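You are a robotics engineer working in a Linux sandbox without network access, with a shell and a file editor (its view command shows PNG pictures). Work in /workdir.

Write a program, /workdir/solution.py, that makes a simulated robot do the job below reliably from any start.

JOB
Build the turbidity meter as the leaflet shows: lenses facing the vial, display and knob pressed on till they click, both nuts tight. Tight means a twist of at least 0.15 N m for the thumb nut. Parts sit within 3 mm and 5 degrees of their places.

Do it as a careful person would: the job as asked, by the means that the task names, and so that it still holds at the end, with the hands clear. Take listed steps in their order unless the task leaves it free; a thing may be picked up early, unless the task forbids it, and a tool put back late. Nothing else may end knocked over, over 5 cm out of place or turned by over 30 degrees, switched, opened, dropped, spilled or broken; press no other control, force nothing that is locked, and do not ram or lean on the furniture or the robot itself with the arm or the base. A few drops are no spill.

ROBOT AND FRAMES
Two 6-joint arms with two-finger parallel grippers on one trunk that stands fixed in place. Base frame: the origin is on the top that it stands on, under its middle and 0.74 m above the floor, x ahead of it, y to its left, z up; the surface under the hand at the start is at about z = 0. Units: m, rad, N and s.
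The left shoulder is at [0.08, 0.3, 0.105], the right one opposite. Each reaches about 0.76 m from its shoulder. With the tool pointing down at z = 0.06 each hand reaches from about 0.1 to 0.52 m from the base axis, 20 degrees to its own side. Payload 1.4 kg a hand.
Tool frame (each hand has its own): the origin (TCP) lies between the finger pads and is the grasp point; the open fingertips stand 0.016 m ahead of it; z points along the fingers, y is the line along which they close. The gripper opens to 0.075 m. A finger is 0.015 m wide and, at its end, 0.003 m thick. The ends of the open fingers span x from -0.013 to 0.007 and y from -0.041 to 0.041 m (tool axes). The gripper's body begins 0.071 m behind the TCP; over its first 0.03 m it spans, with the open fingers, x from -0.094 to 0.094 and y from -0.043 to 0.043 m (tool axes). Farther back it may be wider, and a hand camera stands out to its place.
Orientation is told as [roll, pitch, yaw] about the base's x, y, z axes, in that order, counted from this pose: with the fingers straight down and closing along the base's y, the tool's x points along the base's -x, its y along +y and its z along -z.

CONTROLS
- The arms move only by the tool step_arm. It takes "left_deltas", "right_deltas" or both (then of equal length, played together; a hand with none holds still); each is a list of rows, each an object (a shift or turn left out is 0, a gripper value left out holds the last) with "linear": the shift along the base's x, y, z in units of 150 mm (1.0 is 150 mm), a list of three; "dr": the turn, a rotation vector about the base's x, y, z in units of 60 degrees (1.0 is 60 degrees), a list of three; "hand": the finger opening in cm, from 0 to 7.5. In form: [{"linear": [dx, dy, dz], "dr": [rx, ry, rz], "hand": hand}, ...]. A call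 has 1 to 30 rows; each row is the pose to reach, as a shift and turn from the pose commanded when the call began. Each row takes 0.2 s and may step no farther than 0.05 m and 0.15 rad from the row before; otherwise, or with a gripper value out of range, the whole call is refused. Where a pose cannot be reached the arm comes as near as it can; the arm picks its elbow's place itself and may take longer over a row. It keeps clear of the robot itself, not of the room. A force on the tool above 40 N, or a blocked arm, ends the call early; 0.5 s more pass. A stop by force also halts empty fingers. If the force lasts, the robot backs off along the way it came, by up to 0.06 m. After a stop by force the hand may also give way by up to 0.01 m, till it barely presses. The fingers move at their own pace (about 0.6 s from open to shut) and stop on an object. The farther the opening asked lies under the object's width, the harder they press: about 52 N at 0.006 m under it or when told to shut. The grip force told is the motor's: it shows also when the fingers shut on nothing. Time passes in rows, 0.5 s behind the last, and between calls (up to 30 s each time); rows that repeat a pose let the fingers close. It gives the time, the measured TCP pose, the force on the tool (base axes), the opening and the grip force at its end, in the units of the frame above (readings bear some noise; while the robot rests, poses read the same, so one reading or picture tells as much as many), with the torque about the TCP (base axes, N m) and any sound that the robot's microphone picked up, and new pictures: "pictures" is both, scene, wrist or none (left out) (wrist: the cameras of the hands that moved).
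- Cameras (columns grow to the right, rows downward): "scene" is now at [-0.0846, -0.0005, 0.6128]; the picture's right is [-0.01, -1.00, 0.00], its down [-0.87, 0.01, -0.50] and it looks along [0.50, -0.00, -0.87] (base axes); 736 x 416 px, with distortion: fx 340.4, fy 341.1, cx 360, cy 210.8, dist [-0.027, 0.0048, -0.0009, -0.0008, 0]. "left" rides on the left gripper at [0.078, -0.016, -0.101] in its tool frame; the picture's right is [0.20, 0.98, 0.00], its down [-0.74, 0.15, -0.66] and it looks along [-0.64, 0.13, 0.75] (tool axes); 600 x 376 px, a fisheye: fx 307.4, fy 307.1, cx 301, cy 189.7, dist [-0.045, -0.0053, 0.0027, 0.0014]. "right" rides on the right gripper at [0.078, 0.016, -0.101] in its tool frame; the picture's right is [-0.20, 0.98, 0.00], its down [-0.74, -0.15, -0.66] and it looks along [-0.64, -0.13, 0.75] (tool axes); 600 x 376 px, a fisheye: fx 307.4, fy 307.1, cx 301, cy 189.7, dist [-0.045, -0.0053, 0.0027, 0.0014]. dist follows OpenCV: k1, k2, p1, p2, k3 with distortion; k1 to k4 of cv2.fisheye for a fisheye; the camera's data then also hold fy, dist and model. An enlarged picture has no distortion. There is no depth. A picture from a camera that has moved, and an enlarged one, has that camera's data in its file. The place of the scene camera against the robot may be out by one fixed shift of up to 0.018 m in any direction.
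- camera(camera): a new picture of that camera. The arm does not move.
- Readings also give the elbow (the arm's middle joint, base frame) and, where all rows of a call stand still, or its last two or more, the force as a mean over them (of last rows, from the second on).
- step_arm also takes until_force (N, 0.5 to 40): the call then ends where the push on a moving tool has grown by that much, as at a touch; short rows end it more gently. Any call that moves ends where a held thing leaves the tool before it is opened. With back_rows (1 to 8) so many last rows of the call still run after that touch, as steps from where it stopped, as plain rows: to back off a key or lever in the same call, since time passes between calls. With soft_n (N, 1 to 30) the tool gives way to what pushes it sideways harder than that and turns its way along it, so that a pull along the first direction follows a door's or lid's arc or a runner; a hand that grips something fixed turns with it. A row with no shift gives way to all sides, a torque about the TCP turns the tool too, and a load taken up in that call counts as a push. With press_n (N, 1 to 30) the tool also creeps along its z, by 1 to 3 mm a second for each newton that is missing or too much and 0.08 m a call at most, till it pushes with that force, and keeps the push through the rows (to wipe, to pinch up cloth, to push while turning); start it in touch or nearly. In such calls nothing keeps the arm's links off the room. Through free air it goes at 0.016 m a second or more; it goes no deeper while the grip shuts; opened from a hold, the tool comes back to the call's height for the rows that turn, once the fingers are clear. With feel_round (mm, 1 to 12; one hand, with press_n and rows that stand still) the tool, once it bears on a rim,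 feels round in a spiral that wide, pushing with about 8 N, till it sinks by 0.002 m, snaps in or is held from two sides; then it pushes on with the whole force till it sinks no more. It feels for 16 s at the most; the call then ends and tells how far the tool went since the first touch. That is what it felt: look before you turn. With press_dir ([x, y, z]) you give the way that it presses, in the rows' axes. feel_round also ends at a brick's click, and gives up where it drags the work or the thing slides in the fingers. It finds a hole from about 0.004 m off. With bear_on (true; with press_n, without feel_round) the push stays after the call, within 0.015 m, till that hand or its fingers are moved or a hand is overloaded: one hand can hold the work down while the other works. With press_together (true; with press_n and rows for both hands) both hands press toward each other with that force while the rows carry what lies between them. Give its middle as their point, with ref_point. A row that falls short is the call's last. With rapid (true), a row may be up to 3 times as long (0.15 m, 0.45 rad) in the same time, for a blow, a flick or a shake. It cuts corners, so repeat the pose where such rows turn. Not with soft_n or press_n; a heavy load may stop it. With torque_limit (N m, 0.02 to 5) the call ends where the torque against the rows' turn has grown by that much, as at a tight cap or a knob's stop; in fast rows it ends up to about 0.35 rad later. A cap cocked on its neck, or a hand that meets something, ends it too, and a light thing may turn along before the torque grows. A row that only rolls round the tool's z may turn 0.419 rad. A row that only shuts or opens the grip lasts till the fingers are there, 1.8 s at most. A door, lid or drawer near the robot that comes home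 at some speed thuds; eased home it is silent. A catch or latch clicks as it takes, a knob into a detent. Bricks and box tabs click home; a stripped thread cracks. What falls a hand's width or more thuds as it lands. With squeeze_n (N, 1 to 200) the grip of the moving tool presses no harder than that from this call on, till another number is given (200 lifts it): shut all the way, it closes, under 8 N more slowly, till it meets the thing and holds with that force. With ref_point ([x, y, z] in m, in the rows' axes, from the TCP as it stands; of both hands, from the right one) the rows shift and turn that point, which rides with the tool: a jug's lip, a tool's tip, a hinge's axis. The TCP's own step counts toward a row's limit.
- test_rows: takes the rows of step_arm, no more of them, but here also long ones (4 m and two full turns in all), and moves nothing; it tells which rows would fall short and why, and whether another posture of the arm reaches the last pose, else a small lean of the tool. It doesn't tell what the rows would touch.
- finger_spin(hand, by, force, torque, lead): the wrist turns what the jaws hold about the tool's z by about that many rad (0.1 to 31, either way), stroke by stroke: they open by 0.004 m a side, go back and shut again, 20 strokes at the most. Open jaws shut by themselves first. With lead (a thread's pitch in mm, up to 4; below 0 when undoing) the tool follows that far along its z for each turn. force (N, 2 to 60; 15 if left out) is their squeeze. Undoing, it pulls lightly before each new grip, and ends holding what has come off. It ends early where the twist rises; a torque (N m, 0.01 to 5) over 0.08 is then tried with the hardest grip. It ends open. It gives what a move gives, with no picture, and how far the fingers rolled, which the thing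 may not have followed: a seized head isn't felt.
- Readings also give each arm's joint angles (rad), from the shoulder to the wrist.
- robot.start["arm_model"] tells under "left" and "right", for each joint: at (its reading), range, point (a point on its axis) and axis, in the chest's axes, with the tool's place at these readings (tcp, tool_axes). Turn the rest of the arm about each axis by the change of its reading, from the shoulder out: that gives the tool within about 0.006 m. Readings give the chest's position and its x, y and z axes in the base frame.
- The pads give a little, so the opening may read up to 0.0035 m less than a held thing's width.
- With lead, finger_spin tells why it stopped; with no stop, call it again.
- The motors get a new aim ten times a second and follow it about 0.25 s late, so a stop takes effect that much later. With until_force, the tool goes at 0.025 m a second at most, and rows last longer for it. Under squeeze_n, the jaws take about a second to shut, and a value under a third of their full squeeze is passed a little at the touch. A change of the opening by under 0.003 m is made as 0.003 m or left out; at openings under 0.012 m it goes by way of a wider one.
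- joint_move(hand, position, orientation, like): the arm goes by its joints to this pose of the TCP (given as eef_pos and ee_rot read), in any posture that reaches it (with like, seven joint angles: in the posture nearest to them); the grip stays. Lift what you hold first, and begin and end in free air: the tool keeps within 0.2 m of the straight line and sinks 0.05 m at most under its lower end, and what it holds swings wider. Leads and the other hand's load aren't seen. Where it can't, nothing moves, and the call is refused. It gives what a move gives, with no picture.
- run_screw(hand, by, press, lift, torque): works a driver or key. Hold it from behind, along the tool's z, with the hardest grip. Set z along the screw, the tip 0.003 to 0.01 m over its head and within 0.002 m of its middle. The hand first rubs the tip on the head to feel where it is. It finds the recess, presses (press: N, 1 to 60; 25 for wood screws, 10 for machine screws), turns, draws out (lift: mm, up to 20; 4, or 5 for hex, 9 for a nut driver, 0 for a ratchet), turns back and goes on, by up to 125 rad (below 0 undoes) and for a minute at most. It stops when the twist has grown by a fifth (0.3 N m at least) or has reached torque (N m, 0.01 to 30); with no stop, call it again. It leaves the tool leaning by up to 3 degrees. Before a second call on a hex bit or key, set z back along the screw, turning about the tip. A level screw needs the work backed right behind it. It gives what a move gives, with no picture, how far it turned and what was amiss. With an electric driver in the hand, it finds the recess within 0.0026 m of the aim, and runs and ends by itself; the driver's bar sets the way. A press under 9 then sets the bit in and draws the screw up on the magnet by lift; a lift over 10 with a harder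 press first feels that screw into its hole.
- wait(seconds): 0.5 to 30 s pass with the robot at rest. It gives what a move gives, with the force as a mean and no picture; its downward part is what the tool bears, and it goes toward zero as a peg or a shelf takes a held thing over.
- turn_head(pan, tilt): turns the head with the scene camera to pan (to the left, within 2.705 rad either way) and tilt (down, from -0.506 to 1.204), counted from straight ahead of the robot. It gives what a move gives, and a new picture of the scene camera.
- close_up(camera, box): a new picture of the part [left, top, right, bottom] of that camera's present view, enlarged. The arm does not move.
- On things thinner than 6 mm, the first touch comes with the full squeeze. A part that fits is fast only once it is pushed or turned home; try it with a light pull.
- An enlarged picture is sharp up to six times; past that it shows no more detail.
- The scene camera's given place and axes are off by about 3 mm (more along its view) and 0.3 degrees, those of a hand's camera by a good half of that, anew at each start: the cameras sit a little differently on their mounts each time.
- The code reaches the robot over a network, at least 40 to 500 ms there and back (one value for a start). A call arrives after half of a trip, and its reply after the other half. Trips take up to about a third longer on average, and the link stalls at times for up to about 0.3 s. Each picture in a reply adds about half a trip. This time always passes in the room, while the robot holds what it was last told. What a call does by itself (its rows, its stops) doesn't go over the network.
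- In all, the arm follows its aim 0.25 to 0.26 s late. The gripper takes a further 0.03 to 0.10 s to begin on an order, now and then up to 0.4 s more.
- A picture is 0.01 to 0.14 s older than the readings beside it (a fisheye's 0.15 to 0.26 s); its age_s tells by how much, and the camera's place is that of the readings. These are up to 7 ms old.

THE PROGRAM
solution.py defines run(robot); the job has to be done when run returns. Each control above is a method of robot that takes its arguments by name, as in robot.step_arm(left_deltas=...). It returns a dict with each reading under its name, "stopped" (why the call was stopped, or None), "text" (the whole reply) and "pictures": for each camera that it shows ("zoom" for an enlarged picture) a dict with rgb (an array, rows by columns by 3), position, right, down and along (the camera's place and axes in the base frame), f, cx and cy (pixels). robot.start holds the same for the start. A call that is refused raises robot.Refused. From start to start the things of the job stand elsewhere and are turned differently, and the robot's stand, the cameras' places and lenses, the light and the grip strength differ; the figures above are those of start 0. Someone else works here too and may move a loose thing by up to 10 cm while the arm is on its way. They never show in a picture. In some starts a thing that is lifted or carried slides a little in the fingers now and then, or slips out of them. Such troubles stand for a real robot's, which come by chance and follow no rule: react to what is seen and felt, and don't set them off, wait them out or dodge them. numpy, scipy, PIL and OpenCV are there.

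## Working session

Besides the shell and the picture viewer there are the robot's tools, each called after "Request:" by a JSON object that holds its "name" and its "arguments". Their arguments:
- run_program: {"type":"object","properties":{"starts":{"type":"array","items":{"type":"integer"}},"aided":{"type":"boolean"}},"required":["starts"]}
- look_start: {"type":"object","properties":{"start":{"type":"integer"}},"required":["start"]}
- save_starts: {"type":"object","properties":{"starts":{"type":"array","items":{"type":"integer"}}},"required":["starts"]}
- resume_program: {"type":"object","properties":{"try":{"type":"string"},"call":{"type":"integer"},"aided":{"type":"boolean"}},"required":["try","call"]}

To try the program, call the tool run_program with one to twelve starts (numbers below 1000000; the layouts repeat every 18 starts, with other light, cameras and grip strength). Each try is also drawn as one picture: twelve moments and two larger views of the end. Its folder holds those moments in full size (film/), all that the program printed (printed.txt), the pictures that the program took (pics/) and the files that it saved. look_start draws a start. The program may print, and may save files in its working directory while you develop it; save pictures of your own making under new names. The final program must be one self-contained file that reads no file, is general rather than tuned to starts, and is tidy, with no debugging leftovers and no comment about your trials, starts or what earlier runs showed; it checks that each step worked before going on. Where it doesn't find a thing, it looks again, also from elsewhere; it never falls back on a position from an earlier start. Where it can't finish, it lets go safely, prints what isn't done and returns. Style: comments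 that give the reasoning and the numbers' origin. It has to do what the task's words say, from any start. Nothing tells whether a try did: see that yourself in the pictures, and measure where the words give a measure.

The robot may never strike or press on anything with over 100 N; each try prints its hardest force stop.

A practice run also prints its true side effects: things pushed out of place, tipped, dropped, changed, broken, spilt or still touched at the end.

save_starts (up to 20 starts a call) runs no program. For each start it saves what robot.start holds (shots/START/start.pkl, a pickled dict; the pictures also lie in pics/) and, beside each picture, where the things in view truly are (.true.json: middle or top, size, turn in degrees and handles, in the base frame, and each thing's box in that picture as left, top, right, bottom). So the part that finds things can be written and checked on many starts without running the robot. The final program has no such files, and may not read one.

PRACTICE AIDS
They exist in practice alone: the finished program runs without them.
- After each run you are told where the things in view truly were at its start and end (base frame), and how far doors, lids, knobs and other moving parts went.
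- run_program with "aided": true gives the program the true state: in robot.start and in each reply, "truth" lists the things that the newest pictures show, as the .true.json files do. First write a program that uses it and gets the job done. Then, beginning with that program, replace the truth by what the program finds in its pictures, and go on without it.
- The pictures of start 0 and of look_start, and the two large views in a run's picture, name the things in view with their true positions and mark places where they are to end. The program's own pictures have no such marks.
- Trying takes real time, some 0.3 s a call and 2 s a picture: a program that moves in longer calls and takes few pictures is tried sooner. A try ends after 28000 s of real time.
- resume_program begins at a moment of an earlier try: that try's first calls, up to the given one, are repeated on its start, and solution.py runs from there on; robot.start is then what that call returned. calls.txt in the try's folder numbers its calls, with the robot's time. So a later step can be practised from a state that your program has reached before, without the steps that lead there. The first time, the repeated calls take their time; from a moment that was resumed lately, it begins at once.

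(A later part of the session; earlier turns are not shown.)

```bash
cd /workdir; cat src/e_*.py src/fa_*.py
```

```text
# ----------------------------------------------------------------------------
# The arms. Joints: swing, shoulder, elbow, wrist pitch, wrist lean, roll. The
# lengths and ranges are those of robot.start["arm_model"].
# ----------------------------------------------------------------------------

SIDES = {'left': 1, 'right': -1}
DOWN = pose(turn=(0, np.pi, 0))  # the tool's axes with the fingers straight down
UPPER_ARM, FOREARM, CRANK, WRIST = 264.0, np.hypot(245, 60), np.arctan2(60, 245), 74.0
WRIST_IN_TOOL = np.array([-44.0, 0.0, -166.3])
RANGE = np.array([[-2.57, -1.52, 0.05, -1.525, -1.52, -2.05], [2.57, 2.05, 3.04, 1.525, 1.52, 2.05]])
# What the readings keep to: the command lies up to 0.03 rad from them, and the elbow stays bent.
LOWEST = np.array([-2.5, -0.75, 0.45, -1.45, -1.45, -2.0])
HIGHEST = np.array([2.5, 1.9, 2.7, 1.49, 1.45, 2.0])


def shoulder(side):
    return np.array([60.0, 300.0 * SIDES[side], 105.0])


def forward(side, q):
    swing, lift, elbow, pitch, lean, roll = q
    slope = lift + elbow - np.pi / 2
    tip = slope + pitch - np.pi / 2
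    r = 20 + UPPER_ARM * np.sin(lift) + FOREARM * np.cos(slope - CRANK) - WRIST * np.sin(tip)
    z = UPPER_ARM * np.cos(lift) - FOREARM * np.sin(slope - CRANK) - WRIST * np.cos(tip)
    return (upright(*shoulder(side), swing) @ pose((r, 0, z), (0, tip, 0)) @ pose(turn=(lean, 0, 0))
            @ upright(yaw=roll) @ DOWN @ pose(-WRIST_IN_TOOL))


def joints_for(side, T):
    """Out of reach, the arm comes out stretched, which no range allows."""
    x, y, z = apply(T, WRIST_IN_TOOL) - shoulder(side)
    swing = np.arctan2(y, x)
    M = upright(yaw=-swing) @ T @ DOWN
    tip = np.arctan2(M[0, 2], M[2, 2])
    r, z = np.hypot(x, y) - 20 + WRIST * np.sin(tip), z + WRIST * np.cos(tip)
    d = np.hypot(r, z)
    lift = np.arctan2(r, z) - np.arccos(np.clip(
        (UPPER_ARM ** 2 + d * d - FOREARM ** 2) / (2 * UPPER_ARM * d), -1, 1))
    slope = np.arctan2(UPPER_ARM * np.cos(lift) - z, r - UPPER_ARM * np.sin(lift)) + CRANK
    return np.array([swing, lift, slope + np.pi / 2 - lift, tip - slope + np.pi / 2,
                     -np.arcsin(np.clip(M[1, 2], -1, 1)), np.arctan2(M[1, 0], M[1, 1])])


class Belief:
    """One Kalman filter over both arms' errors and the places of the things on the table."""

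    def __init__(self):
        self.x, self.P = np.zeros(0), np.zeros((0, 0))

    def add(self, mean, deviation):
        """New unknowns; returns where they stand in the state."""
        count = len(self.x)
        self.x = np.r_[self.x, mean]
        self.P = np.pad(self.P, (0, len(mean)))
        index = np.arange(count, len(self.x))
        self.reset(index, mean, deviation)
        return index

    def reset(self, index, mean, deviation):
        self.x[index] = mean
        self.P[index] = self.P[:, index] = 0
        self.P[index, index] = np.square(deviation)

    def loosen(self, index, covariance):
        self.P[np.ix_(index, index)] += covariance

    def update(self, H, S, change, covariance):
        """H x, believed with covariance S, turns out changed by so much, with this covariance."""
        gain = self.P @ H.T @ np.linalg.inv(S)
        self.x += gain @ change
        self.P -= gain @ (S - covariance) @ gain.T
        self.P = (self.P + self.P.T) / 2


# An arm's errors, as (mean, deviation): six joint offsets (the wrist's make up the "2 to 6
# degrees"), sag of shoulder and elbow per 300 mm of lever, lean of the base, a fixed shift,
# and last what none of these explains at the present pose: play in the gears, mostly.
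ERRORS = np.array([(0, 0.5), (0, 0.6), (0, 0.6), (0, 4), (0, 2.5), (0, 2.5), (-0.25, 0.3), (-0.7, 0.5),
                   (0, 0.3), (-0.55, 0.5), *[(0, 25)] * 3, *[(0, 0.9)] * 3, *[(0, 0.25)] * 3])
ERRORS[[*range(10), 16, 17, 18]] *= DEG


class Eye:
    """A camera that rides on a frame, its `tool`, whose true pose the filter holds."""

    held = None

    def photo(self, points=None):
        """A picture placed in the tool's frame: the whole view, or a close-up round these points."""
        if points is None:
            data = self.link.call('camera', camera=self.side)['pictures'][self.side]
        else:
            box = self.lens.box_round(points)
            data = self.link.call('close_up', camera=self.side, box=box)['pictures']['zoom']
        return Picture(data, self.lens.T)


class Head(Eye):
    """The scene camera, which stays turned to the table. It may be out by 18 mm and 0.3 degrees."""

    side, fingers = 'scene', Group([])

    def __init__(self, link, belief):
        self.link, self.belief = link, belief
        data = link.call('turn_head', pan=0, tilt=1.05)['pictures']['scene']
        self.mount = pose(camera_pose(data)[:3, 3])
        self.lens = Picture(data, inverse(self.mount) @ camera_pose(data))
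        self.index = belief.add(np.zeros(6), np.repeat([9, 0.35 * DEG], 3))

    @property
    def tool(self):
        return changed(self.mount, self.belief.x[self.index])

    def sensitivity(self):
        return np.eye(len(self.belief.x))[self.index]


class Arm(Eye):
    """One arm with its hand camera. Poses are true ones unless they are called read."""

    def __init__(self, link, belief, side):
        self.link, self.belief, self.side = link, belief, side
        self.index = belief.add(*ERRORS.T)
        self.held = self.grasp = self.grip = None
        # Rows count from the pose last `sent`; friction leaves the joints behind it by `lag`.
        self.sent, self.lag, self.bearing = self.read, np.zeros(6), False
        # The errors' shifts cancel at the pose that the arm starts in, to a few millimetres.
        H = self.sensitivity()[:3]
        S = H @ belief.P @ H.T + 16 * np.eye(3)
        belief.update(H, S, (self.read - self.tool)[:3, 3], 0 * S)
        # The camera's place on its mount is found from the fingers that it sees.
        data = link.robot.start['pictures'][side]
        self.lens = Picture(data, inverse(self.read) @ camera_pose(data))
        fit = refine([self.lens], self.fingers, EYE, EYE, spread(3, 0.1), grains=(1.6, 1.6, 0.8, 0.4, 0.4))
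        self.lens.T = inverse(fit.T) @ self.lens.T

    def reading(self, name):
        return self.link.last[f'{self.side}_{name}']

    @property
    def read(self):
        turn = Rotation.from_euler('xyz', self.reading('ee_rot')).as_rotvec()
        return pose(1000 * np.array(self.reading('eef_pos')), turn) @ DOWN

    @property
    def joints(self):
        return joints_for(self.side, self.read)

    @property
    def tool(self):
        return self.true_pose(self.joints, self.belief.x[self.index])

    @property
    def opening(self):
        return 1000 * self.reading('gripper_width')

    @property
    def fingers(self):
        return fingers_at(self.opening)

    def bends(self, q, errors):
        """How far the true joints lie from these readings."""
        lever = np.cos(q[0]), np.sin(q[0]), 0
        reach = (forward(self.side, q)[:3, 3] - shoulder(self.side)) @ lever - 20
        bend = errors[:6].copy()
        bend[1:3] -= errors[6:8] * [reach, reach - UPPER_ARM * np.sin(q[1])] / 300
        return bend

    def footing(self, errors):
        base = shoulder(self.side)
        return pose(base + errors[10:13], (*errors[8:10], 0)) @ pose(-base)

    def true_pose(self, q, errors):
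        T = self.footing(errors) @ forward(self.side, q + self.bends(q, errors))
        return changed(T, errors[13:])

    def joints_at(self, T):
        """The joint readings at which the tool truly has this pose."""
        errors = self.belief.x[self.index]
        q = joints_for(self.side, inverse(self.footing(errors)) @ changed(T, -errors[13:]))
        return q - self.bends(q - errors[:6], errors)

    def slack(self, T):
        """How far each joint stays from its lower and its upper end. The robot holds the readings
        to the ranges, but the true joints meet their stops, too, 0.04 rad beyond them."""
        read, true = self.joints_at(T), joints_for(self.side, T)
        return np.minimum([read - LOWEST, HIGHEST - read], np.array([true - LOWEST, HIGHEST - true]) + 0.04)

    def within_reach(self, T):
        """The joints for this pose, with the tool leaned outward as far as elbow and wrist need it."""
        outward = unit((T[:3, 3] - shoulder(self.side)) * [1, 1, 0])
        for lean in np.arange(0, 50) * DEG:
            leaned = changed(T, np.r_[0, 0, 0, lean * np.cross(outward, UP)])
            if self.slack(leaned)[[0, 1], [2, 3]].min() > -0.01:
                break
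        return self.joints_at(leaned)

    def sensitivity(self):
        """How the tool's true pose depends on the filter's state."""
        H, q, errors = np.zeros((6, len(self.belief.x))), self.joints, self.belief.x[self.index]
        T = self.true_pose(q, errors)
        for column, step in zip(self.index, 1e-5 * np.eye(len(errors))):
            H[:, column] = difference(self.true_pose(q, errors + step), T) / 1e-5
        return H

    def command(self, name, **arguments):
        """Any control that moves this arm. What play there was is forgotten with the way gone."""
        before = self.read
        reply = self.link.call(name, **arguments)
        way = difference(self.read, before)
        kept = np.exp(-(norm(way[:3]) + 150 * norm(way[3:]) + 6) / 120)
        local, belief = self.index[13:], self.belief
        belief.x[local] *= kept
        belief.P[local] *= kept
        belief.P[:, local] *= kept
        belief.loosen(local, np.diag(ERRORS[13:, 1] ** 2 * (1 - kept ** 2)))
        return reply

    def commands(self, path, lag=0):
        """The poses to command for the readings to follow this path of joint angles."""
        return [forward(self.side, np.clip(q + lag, *RANGE)) for q in path]

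    def rows(self, commands, opening=None):
        steps = [difference(T, self.sent) for T in commands]
        for before, step in zip(steps, steps[1:]):
            # Past half a turn, the shortest rotation vector jumps to the other way round.
            if norm(step[3:] - before[3:]) > np.pi:
                step[3:] -= 2 * np.pi * unit(step[3:])
        hand = {} if opening is None else {'hand': float(opening) / 10}
        return [{'linear': (step[:3] / 150).tolist(), 'dr': (step[3:] / (60 * DEG)).tolist(), **hand}
                for step in steps]

    def play(self, path, opening=None, bearing=False, lag=None, **options):
        """Run through these joint readings; returns why the arm stopped short, or None.

        The command leads by the lag last seen in free air. `bearing` tells that the hand may end up
        pushing on something: it then stays behind for another reason, which is not made up for.
        """
        poses = self.commands(path, self.lag if lag is None else lag)
        poses = [T for A, B in zip([self.sent] + poses, poses) for T in straight(A, B, 45)]
        for first in range(0, len(poses), 30):
            batch = poses[first:first + 30]
            reply = self.command('step_arm', **{f'{self.side}_deltas': self.rows(batch, opening)}, **options)
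            self.sent = batch[-1]
            stopped = reply['stopped'] or ('out of reach' if 'out of reach' in reply['text'] else None)
            if stopped:
                self.sent = self.read
                break
        self.bearing = bearing and not stopped
        if not self.bearing:
            self.lag = joints_for(self.side, self.sent) - self.joints
        return stopped

    @property
    def aim(self):
        """The joint readings that the present command is meant to bring about."""
        return joints_for(self.side, self.sent) - self.lag

    @property
    def aimed(self):
        return self.true_pose(self.aim, self.belief.x[self.index])

    def go(self, *poses, stride=12, **options):
        """Short straight moves through these poses, with a pause at each."""
        path = [forward(self.side, self.aim)]
        for T in poses:
            path += straight(path[-1], forward(self.side, self.within_reach(T)), stride)
            path += path[-1:]
        return self.play([joints_for(self.side, T) for T in path[1:]], **options)

    def set_fingers(self, opening, **options):
        return self.play([self.aim], opening, self.bearing, **options)


def straight(A, B, stride):
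    """Poses from A (left out) to B, at most `stride` mm and 0.14 rad apart."""
    way = difference(B, A)
    count = int(max(norm(way[:3]) / stride, norm(way[3:]) / 0.14)) + 1
    return [changed(A, way * (i + 1) / count) for i in range(count)]


class Link:
    """The robot, its newest readings, and whether a catch has been heard."""

    def __init__(self, robot):
        self.robot, self.last, self.clicked = robot, robot.start, False

    def call(self, name, **arguments):
        reply = getattr(self.robot, name)(**arguments)
        if 'left_eef_pos' in reply:
            self.last = reply
            self.clicked |= bool(re.search('heard:.*(snap|click)', reply['text']))
        return reply


# ----------------------------------------------------------------------------
# The things on the table, and measuring them with a hand camera.
# ----------------------------------------------------------------------------

HIDDEN = ('block', 'lamp', 'beam', 'scatter', 'battery')  # under the cover


class Thing:
    """A part. The filter holds its x, y and yaw; `rest` is how it stands or lies there."""

    def __init__(self, belief, kind, chassis):
        self.belief, self.kind, self.shape, self.chassis = belief, kind, SHAPES[kind], chassis
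        self.index = belief.add(np.zeros(3), np.ones(3))
        self.rest, self.lost = EYE, True
        self.seat = None  # once it is built in: its pose in the chassis
        self.turns = 0  # how far a nut has been screwed on

    def put(self, T, shift=1.5, turn=3.0):
        yaw, self.seat, self.lost = yaw_of(T), None, False
        self.belief.reset(self.index, (*T[:2, 3], yaw), (shift, shift, turn * DEG))
        self.rest = inverse(upright(*T[:2, 3], 0, yaw)) @ T

    def loosen(self, shift, turn):
        self.belief.loosen(self.index, np.diag([shift, shift, turn * DEG]) ** 2)

    @property
    def T(self):
        if self.seat is not None:
            return self.chassis.T @ self.seat
        x, y, yaw = self.belief.x[self.index]
        return upright(x, y, 0, yaw) @ self.rest


class Bench:
    """All that is known of the table."""

    def __init__(self, robot):
        self.link, self.belief = Link(robot), Belief()
        self.arms = [Arm(self.link, self.belief, side) for side in SIDES]
        self.head = Head(self.link, self.belief)
        self.chassis = Thing(self.belief, 'chassis', None)
        self.things = [self.chassis] + [Thing(self.belief, kind, self.chassis) for kind in STEPS]
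        self.clutter = []

    def first(self, kind):
        return next(thing for thing in self.things if thing.kind == kind)

    @property
    def loose(self):
        held = [arm.held for arm in self.arms]
        return [thing for thing in self.things if thing.seat is None and not thing.lost and thing not in held]

    @property
    def built(self):
        return [thing for thing in self.things if thing.seat is not None]

    def members(self, thing):
        """The chassis comes with all that is built into it."""
        return [thing] + (self.built if thing is self.chassis else [])

    def model(self, thing):
        if thing is not self.chassis:
            return thing.shape
        covered = self.first('cover').seat is not None
        return Group([(thing.shape, EYE)] + [(part.shape, part.seat) for part in self.built
                                             if not (covered and part.kind in HIDDEN)])

    def standing(self, without=()):
        return [(thing.shape, thing.T) for thing in self.loose + self.built if thing not in without]

    def scene(self, eye, without=()):
        """What this camera may see, in its tool's frame."""
        back = inverse(eye.tool)
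        things = [(shape, back @ T) for shape, T in self.standing(without)] + [(eye.fingers, EYE)]
        if eye.held not in (None, *without):
            things.append((eye.held.shape, eye.grip))
        return things

    def expect(self, eye, thing):
        """A thing's pose in the tool's frame, how that depends on the state, and its covariance."""
        tool, T = eye.tool, thing.T
        H = -eye.sensitivity()
        H[:3] -= skew(T[:3, 3] - tool[:3, 3]) @ H[3:]
        H[[0, 1, 5], thing.index] = 1
        H = np.kron(np.eye(2), tool[:3, :3].T) @ H
        # The models themselves are good to a tenth of a millimetre.
        return inverse(tool) @ T, H, H @ self.belief.P @ H.T + spread(0.12, 0.12)

    def fit(self, eye, pictures, thing, reach=45):
        """Fit a thing's edges, searching as far round its believed pose as that is in doubt."""
        prior, _, S = self.expect(eye, thing)
        doubt, turn = np.sqrt(np.diag(S)[:3].max()), np.sqrt(S[5, 5])
        shape = self.model(thing)
        step = 3 / shape.reach
        count = 0 if thing.kind in ROUND else min(6, int(2.5 * turn / step + 0.5))
        return locate(pictures, shape, prior, S, self.scene(eye, self.members(thing)),
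                      min(reach, 3 * doubt + 2), step * np.arange(-count, count + 1), up=eye.tool[2, :3])

    def learn(self, eye, thing, fit, least=None):
        """Take a fit into the filter if it can be believed. Returns if it was."""
        prior, H, S = self.expect(eye, thing)
        least = least or thing.shape.sure
        change = difference(fit.T, prior)
        # 30 is far out in the tail of the chi-square with six degrees of freedom.
        if fit.quality < least or fit.count < 30 or change @ np.linalg.solve(S + spread(1, 0.7), change) > 30:
            return False
        # The filter is linear, so a large change is trusted to some percent only.
        rough = np.linalg.inv(fit.covariance + spread(0.03 * norm(change[:3]), 0.03 * norm(change[3:]) / DEG))
        self.belief.update(H, S, change, np.linalg.inv(rough + 1e-3 * np.linalg.inv(S)))
        return True

    def observe(self, eye, pictures, thing, least=None):
        return self.learn(eye, thing, self.fit(eye, pictures, thing), least)

    def fit_either_way(self, eye, picture, thing, reach=45):
        """Most parts look much the same after half a turn, so both ways are tried. The thing is left
        turned the better way; returns that fit."""
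        fit, rest = self.fit(eye, [picture], thing, reach), thing.rest
        if thing.kind in ROUND + ('battery',):
            return fit
        thing.rest = rest @ upright(yaw=np.pi)
        other = self.fit(eye, [picture], thing, reach)
        say('   WAYS', thing.kind, round(fit.quality, 2), round(other.quality, 2))
        if other.quality > fit.quality + 0.02:
            return other
        thing.rest = rest
        return fit

    def in_view(self, arm, thing):
        """The size in pixels of what the camera shows of a thing, or 0."""
        corners = apply(inverse(arm.tool) @ thing.T, thing.shape.corners)
        shown = arm.lens.shows(arm.lens.project(corners), 10).mean()
        distance = norm(corners.mean(0) - arm.lens.eye)
        size = thing.shape.reach * arm.lens.f[0] / distance
        return size * shown if shown > 0.6 and distance < 420 else 0

    def look_round(self, arm, most=6):
        """Learn the arm's errors from the largest things in its whole view."""
        picture = arm.photo()
        things = [thing for thing in self.loose if thing.kind != 'vial' and self.in_view(arm, thing) > 12]
        things.sort(key=lambda thing: -self.in_view(arm, thing))
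        return sum(self.observe(arm, [picture], thing, 0.6) for thing in things[:most])

    def measure_grip(self, arm, pictures, least=0.5):
        """Measure how the held part sits in the fingers. Returns if it was found there.

        Between flat pads it can only slide along them and pitch about the line that joins them.
        """
        shape, scene = arm.held.shape, self.scene(arm, [arm.held])
        kept = locate(pictures, shape, arm.grip, spread([0.6, 0.4, 0.5], [0.5, 0.8, 0.7]), scene)
        slid = locate(pictures, shape, arm.grip, spread([8, 0.4, 8], [0.7, 12, 1]), scene, 14,
                      np.arange(-20, 21, 5) * DEG, np.array([0.0, 1.0, 0.0]))
        fit = slid if slid.quality > kept.quality + 0.05 else kept
        if fit.quality > least:
            arm.grip = fit.T
        return fit.quality > least
```

```bash
cd /workdir; cat src/fb_*.py src/g_*.py
```

```text
# ----------------------------------------------------------------------------
# Searching the table by colour. This gives the rough places from which edges
# are fitted.
# ----------------------------------------------------------------------------

# Brightness and two hues, from logarithms of red, green and blue. Shade changes brightness, so
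# that counts half.
TONES = np.array([unit(np.ones(3)) / 2, unit(np.array([1.0, 0, -1])), unit(np.array([-1.0, 2, -1]))])


def lattice(centre, half, step):
    """A square of points on a level plane."""
    ticks = np.arange(-int(half / step), int(half / step) + 1) * step
    return centre + np.stack(np.broadcast_arrays(ticks[:, None], ticks, 0.0), -1)


class Chart:
    """A camera's whole view, and the colour that the bare table has at each place in it."""

    def __init__(self, eye, centre):
        self.eye, self.picture = eye, eye.photo()
        pixels = self.pixels(self.picture, lattice(centre, 200, 10))
        table = np.median(np.log(self.picture.colours(pixels)[self.picture.shows(pixels)] + DARK), 0)
        logs = np.log(self.picture.rgb[::4, ::4].astype(np.float32) + DARK)
        # The light varies over the table; a blur over the pixels that look like wood follows it.
        for width in (0.15, 0.1, 0.07):
            weight = np.exp(-0.5 * (norm((logs - table) @ TONES.T)[..., None] / width) ** 2)
            total, share = (cv2.GaussianBlur(image, (0, 0), 7) for image in (weight * logs, weight))
            table = (total + 1e-3 * table) / (share[..., None] + 1e-3)
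        self.table = table.astype(np.float32)

    def pixels(self, picture, points):
        return picture.project(apply(inverse(self.eye.tool), points))

    def tones(self, picture, points, step):
        """How the picture differs from bare table at a lattice of points; zero outside it."""
        pixels = self.pixels(picture, points)
        level = level_for(picture, apply(inverse(self.eye.tool), points.mean((0, 1))), 0.7 * step)
        table = cv2.remap(self.table, (self.pixels(self.picture, points) / 4).astype(np.float32), None,
                          cv2.INTER_LINEAR, borderMode=cv2.BORDER_REPLICATE)
        tones = (np.log(picture.colours(pixels, level) + DARK) - table) @ TONES.T
        return (tones * picture.shows(pixels, 0)[..., None]).astype(np.float32)

    def matches(self, picture, shape, poses, reach, step):
        """Slide a shape up to `reach` mm from these poses, which share their place, and compare
        its looks with the picture. Returns (likeness, pose) at each peak; 1 is a perfect match."""
        middle, origin = poses[0][:3, 3] + shape.middle * UP, apply(self.eye.tool, picture.eye)
        slant = norm((middle - origin)[:2]) / abs((middle - origin)[2])
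        half = (int((shape.reach + min(slant, 2) * middle[2] * 0.6) / step) + 3) * step
        points = lattice(middle, half + step / 2, step)
        rays = unit(points.reshape(-1, 3) - origin)
        seen = self.tones(picture, lattice(middle, half + reach + step / 2, step), step)
        scores = []
        for T in poses:
            depth, colour = cast([(shape, T)], origin, rays)
            looks = cv2.GaussianBlur(((colour - TABLE) @ TONES.T).reshape(points.shape).astype(np.float32),
                                     (0, 0), 0.6)
            # A rim of table counts in, so that a patch of a larger thing matches badly.
            window = cv2.dilate((depth < np.inf).reshape(points.shape[:2]).astype(np.float32), np.ones((5, 5)))
            scores.append(2 * cv2.matchTemplate(seen, looks, cv2.TM_CCORR) / (
                cv2.matchTemplate(dot(seen, seen), window, cv2.TM_CCORR) + (looks ** 2).sum() + 1e-6))
        best, which = np.max(scores, 0), np.argmax(scores, 0)
        shifts = lattice(0, len(best) / 2 * step, step)
        peaks = np.argwhere(best >= cv2.dilate(best, np.ones((5, 5))))
        return [(best[i, j], pose(shifts[i, j]) @ poses[which[i, j]]) for i, j in peaks]

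    def guesses(self, shape):
        """Where on the table the whole view might show a shape, the likeliest first."""
        origin, step = apply(self.eye.tool, self.picture.eye), float(np.clip(shape.reach / 9, 2, 6))
        # Within cells of this size the line of sight turns by 9 degrees at most.
        size, found = 0.3 * origin[2], []
        for x, y in itertools.product(np.arange(size / 2, 560, size), np.arange(size / 2 - 560, 560, size)):
            centre = np.array([x, y, 0])
            if norm(centre - origin) < 1.8 * origin[2] and self.picture.shows(self.pixels(self.picture, centre), -40):
                found += self.matches(self.picture, shape, turns_of(shape, centre, step), size / 2 + step, step)
        found.sort(key=lambda match: -match[0])
        for i, (likeness, T) in enumerate(found[:100]):
            if all(norm(T[:2, 3] - other[:2, 3]) > 12 + shape.reach / 2 for _, other in found[:i]):
                yield likeness, T


def turns_of(shape, place, step):
    """Poses of a shape at one place, so many that its ends move by two steps from one to the next."""
    count = 1 if any(shape is SHAPES[kind] for kind in ROUND) else int(np.pi * shape.reach / step) + 1
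    return [upright(*place[:2], 0, yaw) for yaw in np.arange(count) * 2 * np.pi / count]


# ----------------------------------------------------------------------------
# Choosing grasps and ways.
# ----------------------------------------------------------------------------

# Per part, the best first: the yaw of the tool, the width between the pads, and where the
# fingertips go: x, and height over the foot. They stay 2.5 mm or more over the table and over the
# rim of the part's seat. The board has only 2.5 mm of edge over its rim, so its header is best.
CARD_PINCHES = [(90, 20, 0, 19), (0, 8.1, 0, 19)]
PINCHES = {
    'block': [(0, 46, 0, 7.5), (90, 58, 0, 7.5)],
    'lamp': CARD_PINCHES, 'beam': CARD_PINCHES, 'scatter': CARD_PINCHES,
    'battery': [(0, 42, 0, 10), (90, 24, 0, 10)],
    'board': [(0, 14, -7, 12), (90, 60, 0, 2.5)],
    'display': [(0, 30, 0, 3), (90, 34, 0, 3)],
    'cover': [(0, 60, x, 14) for x in (-3, -35, 35)],
    'nut': [(0, 24, 0, 6)], 'vial': [(0, 24.8, 0, 47)], 'knob': [(0, 19, 0, 4)], 'hood': [(0, 40, 0, 12)],
}
TIP = pose((0, 0, 16))  # the fingertips in the tool's frame


class Grasp:
    """T is the tool's pose in the part's frame."""

    def __init__(self, T, width, rank, pitch):
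        self.T, self.width, self.pitch = T, width, abs(pitch)
        self.cost = min(rank, 1) + self.pitch / 12  # it grows whenever the grasp has failed
        self.opening = min(75.0, width + 12)


def grasps_of(kind):
    """Pitching the tool about the line between its pads lets it reach farther out."""
    turns = range(0, 360, 20) if kind in ROUND else (0, 180)
    return [Grasp(upright(x, 0, z + 4 * abs(np.sin(pitch * DEG)), (yaw + turn) * DEG)
                  @ pose(turn=(0, pitch * DEG, 0)) @ DOWN @ inverse(TIP), width, rank, pitch)
            for rank, (yaw, width, x, z) in enumerate(PINCHES[kind]) for turn in turns
            for pitch in (0, -10, 10, -20, 20, -28, 28)]


GRASPS = {kind: grasps_of(kind) for kind in PINCHES}


def block_points(x, y, z, step):
    """Points on the faces of a box with these (low, high) ranges."""
    ticks = [np.linspace(low, high, int((high - low) / step) + 2) for low, high in (x, y, z)]
    grid = np.stack(np.meshgrid(*ticks), -1).reshape(-1, 3)
    return grid[np.any((grid == grid.min(0)) | (grid == grid.max(0)), 1)]


def outline_of(shape, margin=0, step=6):
    """Points on a box round a shape."""
    return block_points(*zip(shape.corners.min(0) - margin, shape.corners.max(0) + margin), step)


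def finger_points():
    """Points on a finger's pad and back, closer together than a stud is thick."""
    points = []
    for z in np.arange(16, -57, -4.0):
        front, back, thick = min(6.9, 20.1 - z), -4 - 0.92 * (16 - z), np.interp(-z, (-16, 16, 56), (2.5, 8, 25))
        for x in np.linspace(front, back, int((front - back) / 5) + 2):
            points += [(x, 0, z), (x, np.interp(x, (back, front), (min(thick, 5), thick)), z)]
    return np.array(points)


FINGER_POINTS = finger_points()
BODY_POINTS = np.vstack([block_points((-100, 22), (-62, 62), (-100, -57), 14),  # the fingers' slides
                         block_points((22, 96), (-43, 43), (-125, -71), 14),  # the camera
                         block_points((-94, 6), (-45, 45), (-250, -100), 30)])  # the wrist


def hand_points(opening):
    return np.vstack([(FINGER_POINTS + [0, opening / 2, 0]) * [1, side, 1] for side in (1, -1)])


# The head's mast and the arms' feet with their plates, as a hand camera shows them.
FIXTURES = [(Shape([disc(0, 0, 110, 0, 55, BLACK), disc(0, 0, 84, 0, 105, BLACK), disc(-10, 0, 60, 0, 600, BLACK),
                    *(disc(60, y, 84, 0, 150, BLACK) for y in (-300, 300))], 50), EYE)]
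PLATES = [(Shape([box(60, y, 76, 204, 0, 2, BLACK) for y in (-300, 300)], 50), EYE)]


def body_gap(T):
    return clearance(apply(T, BODY_POINTS), FIXTURES, 50)


def away(T, distance):
    """This pose, shifted straight away from the mast or from an arm's foot, whichever is nearer."""
    ways = (T[:3, 3] - [np.zeros(3), shoulder('left'), shoulder('right')]) * [1, 1, 0]
    return pose(distance * unit(ways[norm(ways).argmin()])) @ T


def room(T, opening, things):
    """The clearance of a hand at this pose; the body counts 8 mm larger than it is."""
    tips, body = apply(T, hand_points(opening)), apply(T, BODY_POINTS)
    return min(clearance(tips, things, 8), tips[:, 2].min() + 2, clearance(body, things, 16) - 8,
               body[:, 2].min() - 8)


def lift_for(T, grasp, kind):
    """How far over a grasp the open fingers clear the part, which stands at T."""
    corners = SHAPES[kind].corners
    top = apply(T, corners[corners[:, 2] < {'cover': 40, 'board': 27}.get(kind, 99)])[:, 2].max()
    return top + 5 - apply(T @ grasp.T, hand_points(0))[:, 2].min()


def strain(arm, T, lift):
    """A cost that grows as joints near their ends at this tool pose or over it; inf beyond them."""
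    slack = min(arm.slack(raised(T, height)).min() for height in (0, lift))
    return 10 * max(0, 0.15 - slack) if slack > 0 else np.inf


def crowding(T, opening, things):
    gap = room(T, opening, things)
    return 0.6 * max(0, 5 - gap) if gap > 1 else np.inf


class Move:
    """One arm takes a part by one grasp and brings it to `seat` in the chassis, or else to `spot`."""

    def __init__(self, cost, arm, thing, grasp, seat=None, spot=None):
        self.cost, self.arm, self.thing, self.grasp, self.seat, self.spot = cost, arm, thing, grasp, seat, spot
        self.stiffness = STIFFNESS  # the arm's at the seat, as last felt


DETOUR = 4.0  # what setting a part down and taking it again costs, against a cramped or tilted grasp


class Planner(Bench):
    def obstacles(self, without=None):
        return self.standing(self.members(without) if without else ()) + self.clutter + FIXTURES

    def short_rows(self, arm, path):
        """At which of these joint readings the robot would hold the arm back. It keeps a margin of
        its own round its body; within 50 mm of that, it is asked."""
        if min(body_gap(forward(arm.side, q)) for q in path) >= 50:
            return []
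        asked = thinned(len(path), 30)
        rows = arm.rows(arm.commands([path[i] for i in asked]))
        text = self.link.call('test_rows', **{f'{arm.side}_deltas': rows})['text']
        say('   TEST', arm.side, len(rows), text[:200]) if 'short' in text else None
        short = re.search(r'fall short: row ([\d, ]+)', text)
        return [asked[int(row) - 1] for row in re.findall(r'\d+', short.group(1))] if short else []

    def way_to(self, arm, goal, opening, floor):
        """A route that the robot accepts, if need be with a bend away from its body."""
        for bend in (0, 40, 80):
            path = route(arm, goal, self.obstacles(), opening, floor + 1.5 * bend, bend)
            if not self.short_rows(arm, path):
                break
        return path

    def park(self, arm, swing=1.8):
        """Swing an arm out to its side, out of the other's way and of the head camera's view."""
        q = np.array([swing * SIDES[arm.side], 0.3, 1.1, 1.3, 0, 0])
        if np.abs(arm.joints - q).max() > 0.2:
            goal = arm.true_pose(q, self.belief.x[arm.index])
            follow(arm, self.way_to(arm, goal, arm.opening, 120))

    def give_way(self, arm):
        for other in self.arms:
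            if other is not arm:
                self.park(other)

    def allowed(self, arm, T):
        """If the robot lets the hand take this pose."""
        if body_gap(T) >= 50:
            return True
        self.give_way(arm)
        path = route(arm, T, [], 0, T[2, 3] + 30, 60)
        return len(path) - 1 not in self.short_rows(arm, path)

    def seats_for(self, kind):
        """The free places for this kind of part, in the chassis' frame."""
        carrier, places = SEATS[kind].carrier, SEATS[kind].places
        base = EYE if carrier == 'chassis' else self.first(carrier).seat
        taken = [thing.seat[:3, 3] for thing in self.things if thing.kind == kind and thing.seat is not None]
        return [base @ T for T in places if all(norm((base @ T)[:3, 3] - at) > 10 for at in taken)]

    def takes(self, thing, T, ways):
        """Moves for those of the ways {(arm, grasp): cost} that serve for a part at T, cheapest first."""
        things = self.obstacles(thing) + [(self.model(thing), T)]
        moves = []
        for (arm, grasp), cost in ways.items():
            cost += strain(arm, T @ grasp.T, lift_for(T, grasp, thing.kind))
            if cost < np.inf:
                cost += crowding(T @ grasp.T, grasp.opening, things)
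            if cost < np.inf:
                moves.append(Move(cost, arm, thing, grasp))
        moves.sort(key=lambda move: move.cost)
        return (move for move in moves if self.allowed(move.arm, T @ move.grasp.T))

    def seating(self, arm, thing, grasp):
        """The best move into a seat with this grasp, or None. A round part goes in at any yaw."""
        if grasp.pitch > 20:
            return None
        things, moves = self.obstacles(thing), []
        turns = np.arange(0, 360, 20) * DEG if thing.kind in ROUND else [0]
        for seat in (place @ upright(yaw=turn) for place in self.seats_for(thing.kind) for turn in turns):
            T = self.chassis.T @ seat @ grasp.T
            cost = strain(arm, T, SEATS[thing.kind].free + 6) + 0.2 * abs(arm.joints_at(T)[5])
            if cost < np.inf:
                cost += 2 * grasp.cost + crowding(T, grasp.width + 6, things)
            if cost < np.inf:
                moves.append(Move(cost, arm, thing, grasp, seat=seat))
        moves.sort(key=lambda move: move.cost)
        return next((move for move in moves if self.allowed(arm, self.chassis.T @ move.seat @ grasp.T)), None)

    def spots(self, thing):
        """Free places on the table to stand a part on, the nearest to the chassis first."""
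        things = self.obstacles(thing) + PLATES
        points = outline_of(thing.shape, step=12)
        places = [upright(x, y, 0, yaw * DEG) for x in range(140, 400, 30) for y in range(-270, 271, 30)
                  for yaw in range(0, 360, 30)]
        places.sort(key=lambda T: norm(T[:2, 3] - (self.chassis.T[:2, 3] + thing.T[:2, 3] + [440, 0]) / 4))
        return (T for T in places if clearance(apply(T, points), things, 25) > 20)

    def plan(self, thing):
        """The next move toward the part's seat: straight in, or by way of the table to grip anew."""
        ways = {(arm, grasp): grasp.cost for arm in self.arms for grasp in GRASPS[thing.kind]}
        best, starts = Move(np.inf, None, thing, None), {}
        for pick in self.takes(thing, thing.T, ways):
            if pick.cost >= best.cost:
                break
            if pick.cost < min(starts.values(), default=np.inf) + 2:
                starts[pick.arm, pick.grasp] = pick.cost
            end = self.seating(pick.arm, thing, pick.grasp)
            if end and pick.cost + end.cost < best.cost:
                best = Move(pick.cost + end.cost, pick.arm, thing, pick.grasp, seat=end.seat)
        if starts and best.cost > DETOUR + min(starts.values()):
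            ends = {(arm, grasp): end.cost for arm, grasp in ways for end in [self.seating(arm, thing, grasp)] if end}
            ends = {way: cost for way, cost in ends.items() if cost < min(ends.values()) + 1.5}
            floor = DETOUR + min(starts.values()) + min(ends.values(), default=np.inf)
            for count, spot in enumerate(self.spots(thing)):
                # Each further place that is tried lowers the demands.
                if best.cost <= floor + 0.5 + count / 100:
                    break
                first = next(self.takes(thing, spot, starts), None)
                second = first and next(self.takes(thing, spot, ends), None)
                if second and DETOUR + first.cost + second.cost < best.cost:
                    best = Move(DETOUR + first.cost + second.cost, first.arm, thing, first.grasp, spot=spot)
        return best if best.arm else None


def route(arm, goal, things, opening, floor, bend=0):
    """Joint readings that take the hand up, across and down to the goal, as low as is clear. Near
    the robot's body, the hand first gets `bend` mm away from it, where it has room to turn."""
    start, errors = arm.tool, arm.belief.x[arm.index]
    points = np.vstack([hand_points(opening), BODY_POINTS])
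    if arm.held:
        points = np.vstack([points, apply(arm.grip, outline_of(arm.held.shape))])
    corners = [arm.joints, *(arm.within_reach(away(T, bend)) for T in (start, goal)
                             if bend and body_gap(T) < 50), arm.within_reach(goal)]
    across = [start]
    for first, last in zip(corners, corners[1:]):
        count = int(max(np.abs(last - first) / [0.07, 0.07, 0.1, 0.1, 0.1, 0.11])) + 1
        across += [arm.true_pose(q, errors) for q in np.linspace(first, last, count + 1)[1:]]
    least = max(start[2, 3], goal[2, 3], floor)
    for height in np.arange(least, max(least + 1, 220), 12):
        high = [raised(T, height - T[2, 3]) for T in across]
        poses = (arm.true_pose(arm.within_reach(T), errors) for T in high[1:-1])
        if all(clearance(apply(T, points), things, 10) > 8 for T in poses):
            break
    path = straight(start, high[0], 25) + high[1:] + straight(high[-1], goal, 25)
    return [arm.within_reach(T) for T in path]


class Trouble(Exception):
    """A step did not work."""


def follow(arm, path, opening=None):
    stopped = arm.play(path, opening, lag=0)
    if stopped:
        raise Trouble(f'the {arm.side} arm was stopped on its way: {stopped}')
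```

```bash
cd /workdir; cat src/h_*.py; cat dev/tail.py dev/ck.py dev/offline.py dev/sum.sh dev/build.sh
```

```text
# ----------------------------------------------------------------------------
# Picking up and setting down.
# ----------------------------------------------------------------------------

def apart(A, B):
    """How far two tool poses lie apart; a turn counts as it shows 30 mm from the grasp point."""
    miss = difference(A, B)
    return norm(miss[:3]) + 30 * norm(miss[3:])


class Handler(Planner):
    def travel(self, arm, goal, opening=None):
        self.give_way(arm)
        width = max(arm.opening, opening or 0)
        path = self.way_to(arm, goal, width, 0 if arm.held else 95)
        if opening and opening > arm.opening + 3 and arm.tool[2, 3] < 92:
            # The fingers open only over the tallest part, the 64 mm of a stud.
            rise = next(i for i, q in enumerate(path) if forward(arm.side, q)[2, 3] > 90 or i > 3)
            follow(arm, path[:rise + 1])
            path = path[rise + 1:]
        follow(arm, path, opening)

    def come_to(self, arm, T, within):
        """Settle at a pose till the readings agree with it."""
        for _ in range(3):
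            if arm.go(T):
                raise Trouble(f'the {arm.side} hand was stopped')
            if apart(arm.tool, T) < within:
                break

    def close_look(self, eye, thing, margin=8):
        return eye.photo(apply(inverse(eye.tool) @ thing.T, outline_of(thing.shape, margin, 60)))

    def pick(self, move):
        arm, thing, grasp = move.arm, move.thing, move.grasp
        lift, rest = lift_for(thing.T, grasp, thing.kind), thing.rest
        self.travel(arm, raised(thing.T @ grasp.T, lift + 18), grasp.opening)
        thing.loosen(1.5, 2)
        self.look_round(arm)
        # Sideways errors are taken out while the fingers are still well over the part.
        if norm(difference(arm.tool, raised(thing.T @ grasp.T, lift))[:2]) > 4:
            self.come_to(arm, raised(thing.T @ grasp.T, lift + 8), 4)
        for count in range(3):
            self.come_to(arm, raised(thing.T @ grasp.T, lift), 1.2)
            picture = self.close_look(arm, thing)
            fit = self.fit(arm, [picture], thing) if count else self.fit_either_way(arm, picture, thing)
            if not self.learn(arm, thing, fit):
                thing.lost = True
                raise Trouble(f'the {thing.kind} is not where it was')
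            if thing.rest is not rest:
                raise Trouble(f'the {thing.kind} stands the other way round')
            if apart(arm.tool, raised(thing.T @ grasp.T, lift)) < 2:
                break
        arm.go(thing.T @ grasp.T, stride=8)
        if apart(arm.tool, thing.T @ grasp.T) > 2.5:
            arm.go(thing.T @ grasp.T)
        if apart(arm.tool, thing.T @ grasp.T) > 6:
            grasp.cost += 1
            raise Trouble(f'the fingers do not get round the {thing.kind}')
        arm.set_fingers(0, squeeze_n=30 if thing.kind == 'vial' else 200)
        arm.held, arm.grasp, arm.grip = thing, grasp, inverse(arm.tool) @ thing.T
        arm.grip[1, 3] = inverse(grasp.T)[1, 3]  # the fingers have centred it
        arm.go(raised(arm.tool, 10))
        self.check_grip(arm)

    def holds(self, arm):
        """The pads give, so the opening reads up to 3.5 mm under the width."""
        return -4.5 < arm.opening - arm.grasp.width < 2

    def check_grip(self, arm, picture=None):
        if not self.holds(arm):
            raise Trouble(f'the {arm.held.kind} is not in the hand')
        if not self.measure_grip(arm, [picture or arm.photo(apply(arm.grip, outline_of(arm.held.shape, 8, 60)))]):
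            # It may have slid out of that picture.
            if not self.measure_grip(arm, [arm.photo(apply(arm.grip, outline_of(arm.held.shape, 20, 60)))], 0.35):
                raise Trouble(f'the {arm.held.kind} cannot be made out in the hand')

    def let_go(self, arm):
        """Open the fingers, and lift them clear of the part."""
        thing, T = arm.held, arm.tool @ arm.grip
        arm.set_fingers(min(75, arm.grasp.width + 6))
        arm.held = None
        arm.go(raised(arm.tool, lift_for(T, Grasp(inverse(arm.grip), 0, 0, 0), thing.kind) + 6))

    def set_down(self, arm, spot):
        thing = arm.held
        self.travel(arm, raised(spot, 12) @ inverse(arm.grip))
        self.look_round(arm)
        if self.holds(arm):
            self.measure_grip(arm, [arm.photo(apply(arm.grip, outline_of(thing.shape, 12, 60)))])
        else:
            raise Trouble(f'the {thing.kind} is not in the hand')
        self.come_to(arm, raised(spot, 5) @ inverse(arm.grip), 1.5)
        # The arm lags by up to 4 mm, so the part just touches the table.
        arm.go(raised(spot, -4) @ inverse(arm.grip), stride=4, bearing=True)
        T = arm.tool @ arm.grip
        thing.put(upright(*T[:2, 3], 0, yaw_of(T)))
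        self.let_go(arm)
        thing.lost = not self.observe(arm, [self.close_look(arm, thing)], thing)


# ----------------------------------------------------------------------------
# Finding the parts.
# ----------------------------------------------------------------------------

class Finder(Handler):
    def hover(self, arm, x, y):
        """Hold the hand camera 230 mm over the table, looking outward past this place."""
        away = np.array([x, y]) - shoulder(arm.side)[:2]
        self.travel(arm, upright(x, y, 130, 0.5 * np.arctan2(away[1], away[0])) @ DOWN, None if arm.held else 75)

    def charts(self):
        """Views of the table: from the head past the arms in two postures, then from the hands."""
        swings = (1.8, 0) if abs(self.arms[0].joints[0]) + abs(self.arms[1].joints[0]) > 0.2 else (None, 1.8)
        for swing in swings:
            for arm in self.arms if swing is not None else ():
                self.park(arm, swing)
            chart = Chart(self.head, np.array([280, 0, 0]))
            self.find_leaflet(chart.picture)
            yield chart
        for arm in self.arms:
            for x, y in ((330, 80), (200, 80), (330, 300), (230, 330), (150, 490)):
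                self.hover(arm, x, y * SIDES[arm.side])
                self.look_round(arm)
                yield Chart(arm, arm.tool[:3, 3] * [1, 1, 0])

    def find_leaflet(self, picture):
        """It stands behind the parts and faces the robot; the arms have to keep off it."""
        tool = self.head.tool
        found = [match for yaw in np.arange(-10, 11, 2) * DEG for y in (-170, 0, 170)
                 for match in sweep(picture, LEAFLET, inverse(tool) @ upright(510, y, 0, yaw), [], 3, 90, tool[:2, :3])]
        score, T = max(found, key=lambda match: match[0])
        say('LEAFLET', round(score, 2), (tool @ T)[:3, 3])
        if score > 0.3:
            self.clutter = [(LEAFLET, tool @ T)]

    def confirm(self, chart, thing, T):
        """Take a close-up of a guess; a part has to match there in colours and in edges."""
        eye, shape = chart.eye, self.model(thing)
        thing.put(T)
        picture, step = self.close_look(eye, thing, 18), float(np.clip(shape.reach / 16, 0.8, 4))
        likeness, T = max(chart.matches(picture, shape, turns_of(shape, T[:3, 3], step), 15, step),
                          key=lambda match: match[0])
        # Its place is left open, so that the filter ties it to this camera's errors.
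        thing.put(T, 25, 5)
        fit = self.fit_either_way(eye, picture, thing, 6) if likeness > 0.55 else None
        thing.lost = not (fit and likeness + fit.quality > 1.3 and self.learn(eye, thing, fit))
        say('  CONFIRM', thing.kind, T[:2, 3], round(yaw_of(thing.T) / DEG), round(likeness, 2), fit and round(fit.quality, 2), 'NO' if thing.lost else '')
        return not thing.lost

    def search(self, chart, thing):
        origin, tried = apply(chart.eye.tool, chart.picture.eye), 0
        others = self.standing(self.members(thing))
        for likeness, T in chart.guesses(self.model(thing)):
            if likeness < 0.5 or tried == 4:
                break
            middle = apply(T, thing.shape.middle * [1, 1, 0.5])
            behind = cast(self.clutter, origin, unit(middle - origin)[None])[0][0] < norm(middle - origin) - 30
            if not behind and clearance(middle[None], others + FIXTURES) > 4:
                tried += 1
                if self.confirm(chart, thing, T):
                    break

    def find(self, wanted):
        """Look for all that is lost, the largest first, till these things are found."""
        charts = self.charts()
        while any(thing.lost for thing in wanted):
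            chart = next(charts, None)
            if chart is None:
                return False
            for thing in sorted(self.things, key=lambda thing: -thing.shape.reach):
                if thing.lost:
                    self.search(chart, thing)
        return True

    def survey(self):
        """Find all parts; then a hand camera shows how far the head camera is out."""
        self.find(self.things)
        for arm in self.arms:
            self.hover(arm, 270, 110 * SIDES[arm.side])
            self.look_round(arm)
        self.park(arm)
        self.find_leaflet(self.head.photo())


# ---- development only ----
import pickle, time as _time, traceback
np.set_printoptions(precision=2, suppress=True, linewidth=200)
KIND={'meter chassis':'chassis','optics block':'block','lamp card':'lamp','beam sensor card':'beam','scatter sensor card':'scatter','main board':'board','battery pack':'battery','display module':'display','meter cover':'cover','thumb nut':'nut','reading knob':'knob','measuring vial':'vial','light hood':'hood'}
_F=open('log.txt','w'); _N=[0]; _LINK=[None]
def say(*a): print(*a,file=_F,flush=True)
def dv(d): return np.r_[d[:3],d[3:]/DEG]
_call=Link.call
def _logged(self,name,**k):
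    _LINK[0]=self; before=self.last; r=_call(self,name,**k); _N[0]+=1
    if 'left_eef_pos' in r and name!='turn_head':
        hs=[h for h in SIDES if h+'_deltas' in k or k.get('hand')==h]
        for h in hs:
            n=len(k.get(h+'_deltas',[])); o={a:b for a,b in k.items() if 'deltas' not in a and a!='hand'}
            say(f"#{_N[0]} t={r['t']:.0f} {name[:4]} {h[0]} n={n}",(1000*np.array(r[h+'_eef_pos'])).round(1),'F',np.array(r[h+'_wrist_force']),'Tz',r[h+'_ft_torque'][2],'w',round(1000*r[h+'_gripper_width'],1),r[h+'_grasp_force'],o or '',r['stopped'] or '')
        extra=[l for l in r['text'].split('\n') if not l.startswith(('t:','left_','right_','chest','head pan','left joints','right joints'))]
        if extra: say('      TEXT',' | '.join(extra)[:600])
        keys={a for a in set(r)-set(before)-{'stopped','text','pictures','truth'} if 'allow' not in a and 'mean force' not in a}
        if keys: say('      KEYS',{a:r[a] for a in keys})
    return r
Link.call=_logged
SAVE={'vial','knob','nut','pin','hood','battery','cover','group','block','lamp','beam','scatter','board','display'}
def _name(shape): return next((n for n,s in {**SHAPES,'pin':PIN,'leaflet':LEAFLET,'f1':FINGERS[1],'f-1':FINGERS[-1]}.items() if s is shape),'group')
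def _plain(shape): return [(_plain(s),T) for s,T in shape.members] if isinstance(shape,Group) else _name(shape)
KEEP=False; _locate=locate; _K=[0]
def locate(pictures,shape,prior,covariance,others=(),*a,**k):
    t=_time.process_time(); f=_locate(pictures,shape,prior,covariance,others,*a,**k); _K[0]+=1
    name=_name(shape)
    if name in SAVE and (f.quality<0.62 or KEEP):
        pickle.dump(dict(pics=[{**p.__dict__,'pyramid':{},'rgb':cv2.imencode('.png',p.rgb)[1]} for p in pictures],shape=_plain(shape),prior=prior,cov=covariance,others=[(_plain(s),T) for s,T in others],a=a,k=k,T=f.T),open(f'fit{_K[0]:03d}.pkl','wb'))
    say(f'   fit{_K[0]} {name} q={f.quality:.2f} n={f.count}','d',dv(difference(f.T,prior)),'sd',dv(np.sqrt(np.diag(f.covariance))),f'{_time.process_time()-t:.1f}s')
    if pictures[0].model is None or f.quality<0.5:
        pic=pictures[0]; im=(255*(pic.rgb/255.)**0.75).astype(np.uint8)
        e=Edges(pic,shape,f.T,others,pic.pixel_size(f.T[:3,3]),most=500)
        if len(e.points):
            e.trace(level_for(pic,f.T[:3,3],0.12),5); g,w,J=e.match(f.T,2*np.maximum(np.hypot(0.12,e.vague)/pic.pixel_size(f.T[:3,3]),0.5*e.scale))
            for p,ww in zip(e.pixels,w): cv2.circle(im,tuple((p*16).astype(int)),18,(0,255,0) if ww>0.4 else (255,0,0),-1,cv2.LINE_AA,4)
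        cv2.imwrite(f'fit{_K[0]:03d}.jpg',im[::-1,::-1,::-1] if pic.rgb.shape[1]!=736 else im[...,::-1],[cv2.IMWRITE_JPEG_QUALITY,88])
    return f
def truth_things(reply):
    return [(KIND[t['name']],t) for t in reply.get('truth',[]) if t['name'] in KIND]
def tell_truth(b,kinds=None):
    if 'truth' not in b.link.robot.start: return
    T=truth_things(b.link.call('camera',camera='scene')); c=[t for k,t in T if k=='chassis']
    C=upright(1000*c[0]['centre'][0],1000*c[0]['centre'][1],0,c[0]['yaw']*DEG) if c else b.chassis.T
    for k,t in T:
        if kinds is None or k in kinds:
            p=apply(inverse(C),1000*np.array(t['centre']))
            say('   TRUTH',k,t['centre'],'in chassis',p.round(1),'foot',round(p[2]-500*t['size'][2],1),'yaw',round(wrap(t['yaw']*DEG-yaw_of(C))/DEG,1),'tilt',t.get('tilt'))
import os
def checkpoint(b,step):
    b.link.call('wait',seconds=0.5)
    eye=lambda a:{k:({**v.__dict__,'pyramid':{}} if k=='lens' else v) for k,v in a.__dict__.items() if k not in('link','belief','held','grasp')}
    pickle.dump(dict(step=step,x=b.belief.x,P=b.belief.P,things=[(t.kind,t.index,t.rest,t.seat,t.lost) for t in b.things],done=[b.things.index(t) for t in b.done],
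      arms=[eye(a) for a in b.arms],head=eye(b.head),n=_N[0],clutter=[T for _,T in b.clutter]),open(f'ck{step:02d}.pkl','wb')); say('CHECKPOINT',step,'call',_N[0])
def restore(robot,cls,path=None):
    d=pickle.load(open(path or open('/workdir/dev/resume.txt').read().strip(),'rb'))
    b=cls.__new__(cls); b.link=Link(robot); b.belief=Belief(); b.belief.x,b.belief.P=d['x'],d['P']; b.things=[]; b.clutter=[(LEAFLET,T) for T in d['clutter']]
    def eye(cls,v):
        a=cls.__new__(cls); a.__dict__.update(v); a.link,a.belief=b.link,b.belief; a.held=a.grasp=None
        a.lens=Picture.__new__(Picture); a.lens.__dict__.update(v['lens']); return a
    b.arms=[eye(Arm,v) for v in d['arms']]; b.head=eye(Head,d['head'])
    for kind,index,rest,seat,lost in d['things']:
        t=Thing.__new__(Thing); t.turns=0; t.belief,t.kind,t.shape,t.index,t.rest,t.seat,t.lost=b.belief,kind,SHAPES[kind],index,rest,seat,lost; b.things.append(t)
    b.chassis=b.things[0]; b.done=[b.things[i] for i in d['done']]
    for t in b.things: t.chassis=b.chassis
    _N[0]=d['n']; return b,d['step']
LAST=13
def run(robot):
    if robot.start['t']>1: job,first=restore(robot,Job)
    else: job=Job(robot); first=0
    try:
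        if not first: job.survey()
        say('FOUND',[(t.kind,'LOST' if t.lost else np.r_[t.T[:2,3],yaw_of(t.T)/DEG].round(1).tolist()) for t in job.things]); say('HEAD',dv(job.belief.x[job.head.index]))
        for step in range(first,LAST):
            checkpoint(job,step); job.take_step(STEPS[step]); tell_truth(job,[STEPS[step]])
    except Exception:
        say(traceback.format_exc()); print('Stopped:',traceback.format_exc().splitlines()[-1])
    job.withdraw(); tell_truth(job)
    left=STEPS[len(job.done)-1:]; print(f'Not built in: {", ".join(left)}.' if left else 'The meter is built.'); say('END',left,'cpu',round(_time.process_time()))
"""Offline planning from a checkpoint or from the true layout; the robot's own margin is not known here."""
from dv import *
def say(*a): pass
class FakeLink:
    clicked=False
    def __init__(s,start):
        s.robot=s; s.start=s.last=pickle.load(open(f'/workdir/shots/{start%18}/start.pkl','rb'))
    def call(s,name,**k):
        assert name=='test_rows',name
        return {'text':''}
Planner.give_way=lambda s,a:None
def from_ck(path,cls=Job):
    d=pickle.load(open(path,'rb')); start=int(path.split('_start')[1].split('/')[0])
    b=cls.__new__(cls); b.link=FakeLink(start); b.belief=Belief(); b.belief.x,b.belief.P=d['x'],d['P']; b.things=[]; b.clutter=[(LEAFLET,T) for T in d['clutter']]
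    def eye(cls,v):
        a=cls.__new__(cls); a.__dict__.update(v); a.link,a.belief=b.link,b.belief; a.held=a.grasp=None
        a.lens=Picture.__new__(Picture); a.lens.__dict__.update(v['lens']); return a
    b.arms=[eye(Arm,v) for v in d['arms']]; b.head=eye(Head,d['head'])
    for kind,index,rest,seat,lost in d['things']:
        t=Thing(Belief(),kind,None); t.belief,t.index,t.rest,t.seat,t.lost=b.belief,index,rest,seat,lost; b.things.append(t)
    b.chassis=b.things[0]; b.done=[b.things[i] for i in d['done']]
    for t in b.things: t.chassis=b.chassis
    return b
#!/bin/bash
# one line per try, plus its troubles
for d in /workdir/runs/$1_start*; do f=$d/log.txt
echo "$(basename $d) $(grep END $f) dips: $(awk '/=====/{if(k)printf "%s:%d ",substr(k,1,4),n; k=$2;n=0} /DIP/{n++} END{print substr(k,1,4)":"n}' $f)"
grep -nE "TROUBLE|Traceback|Error|TEXT" $f | grep -vE "heard: snap$|torque grew" | cut -c1-${2:-150} | head -${3:-5}
done
#!/bin/bash
# usage: build.sh [extra files]
cd /workdir; cat src/*.py "$@" > solution.py; python3 -m py_compile solution.py && wc -l solution.py
```

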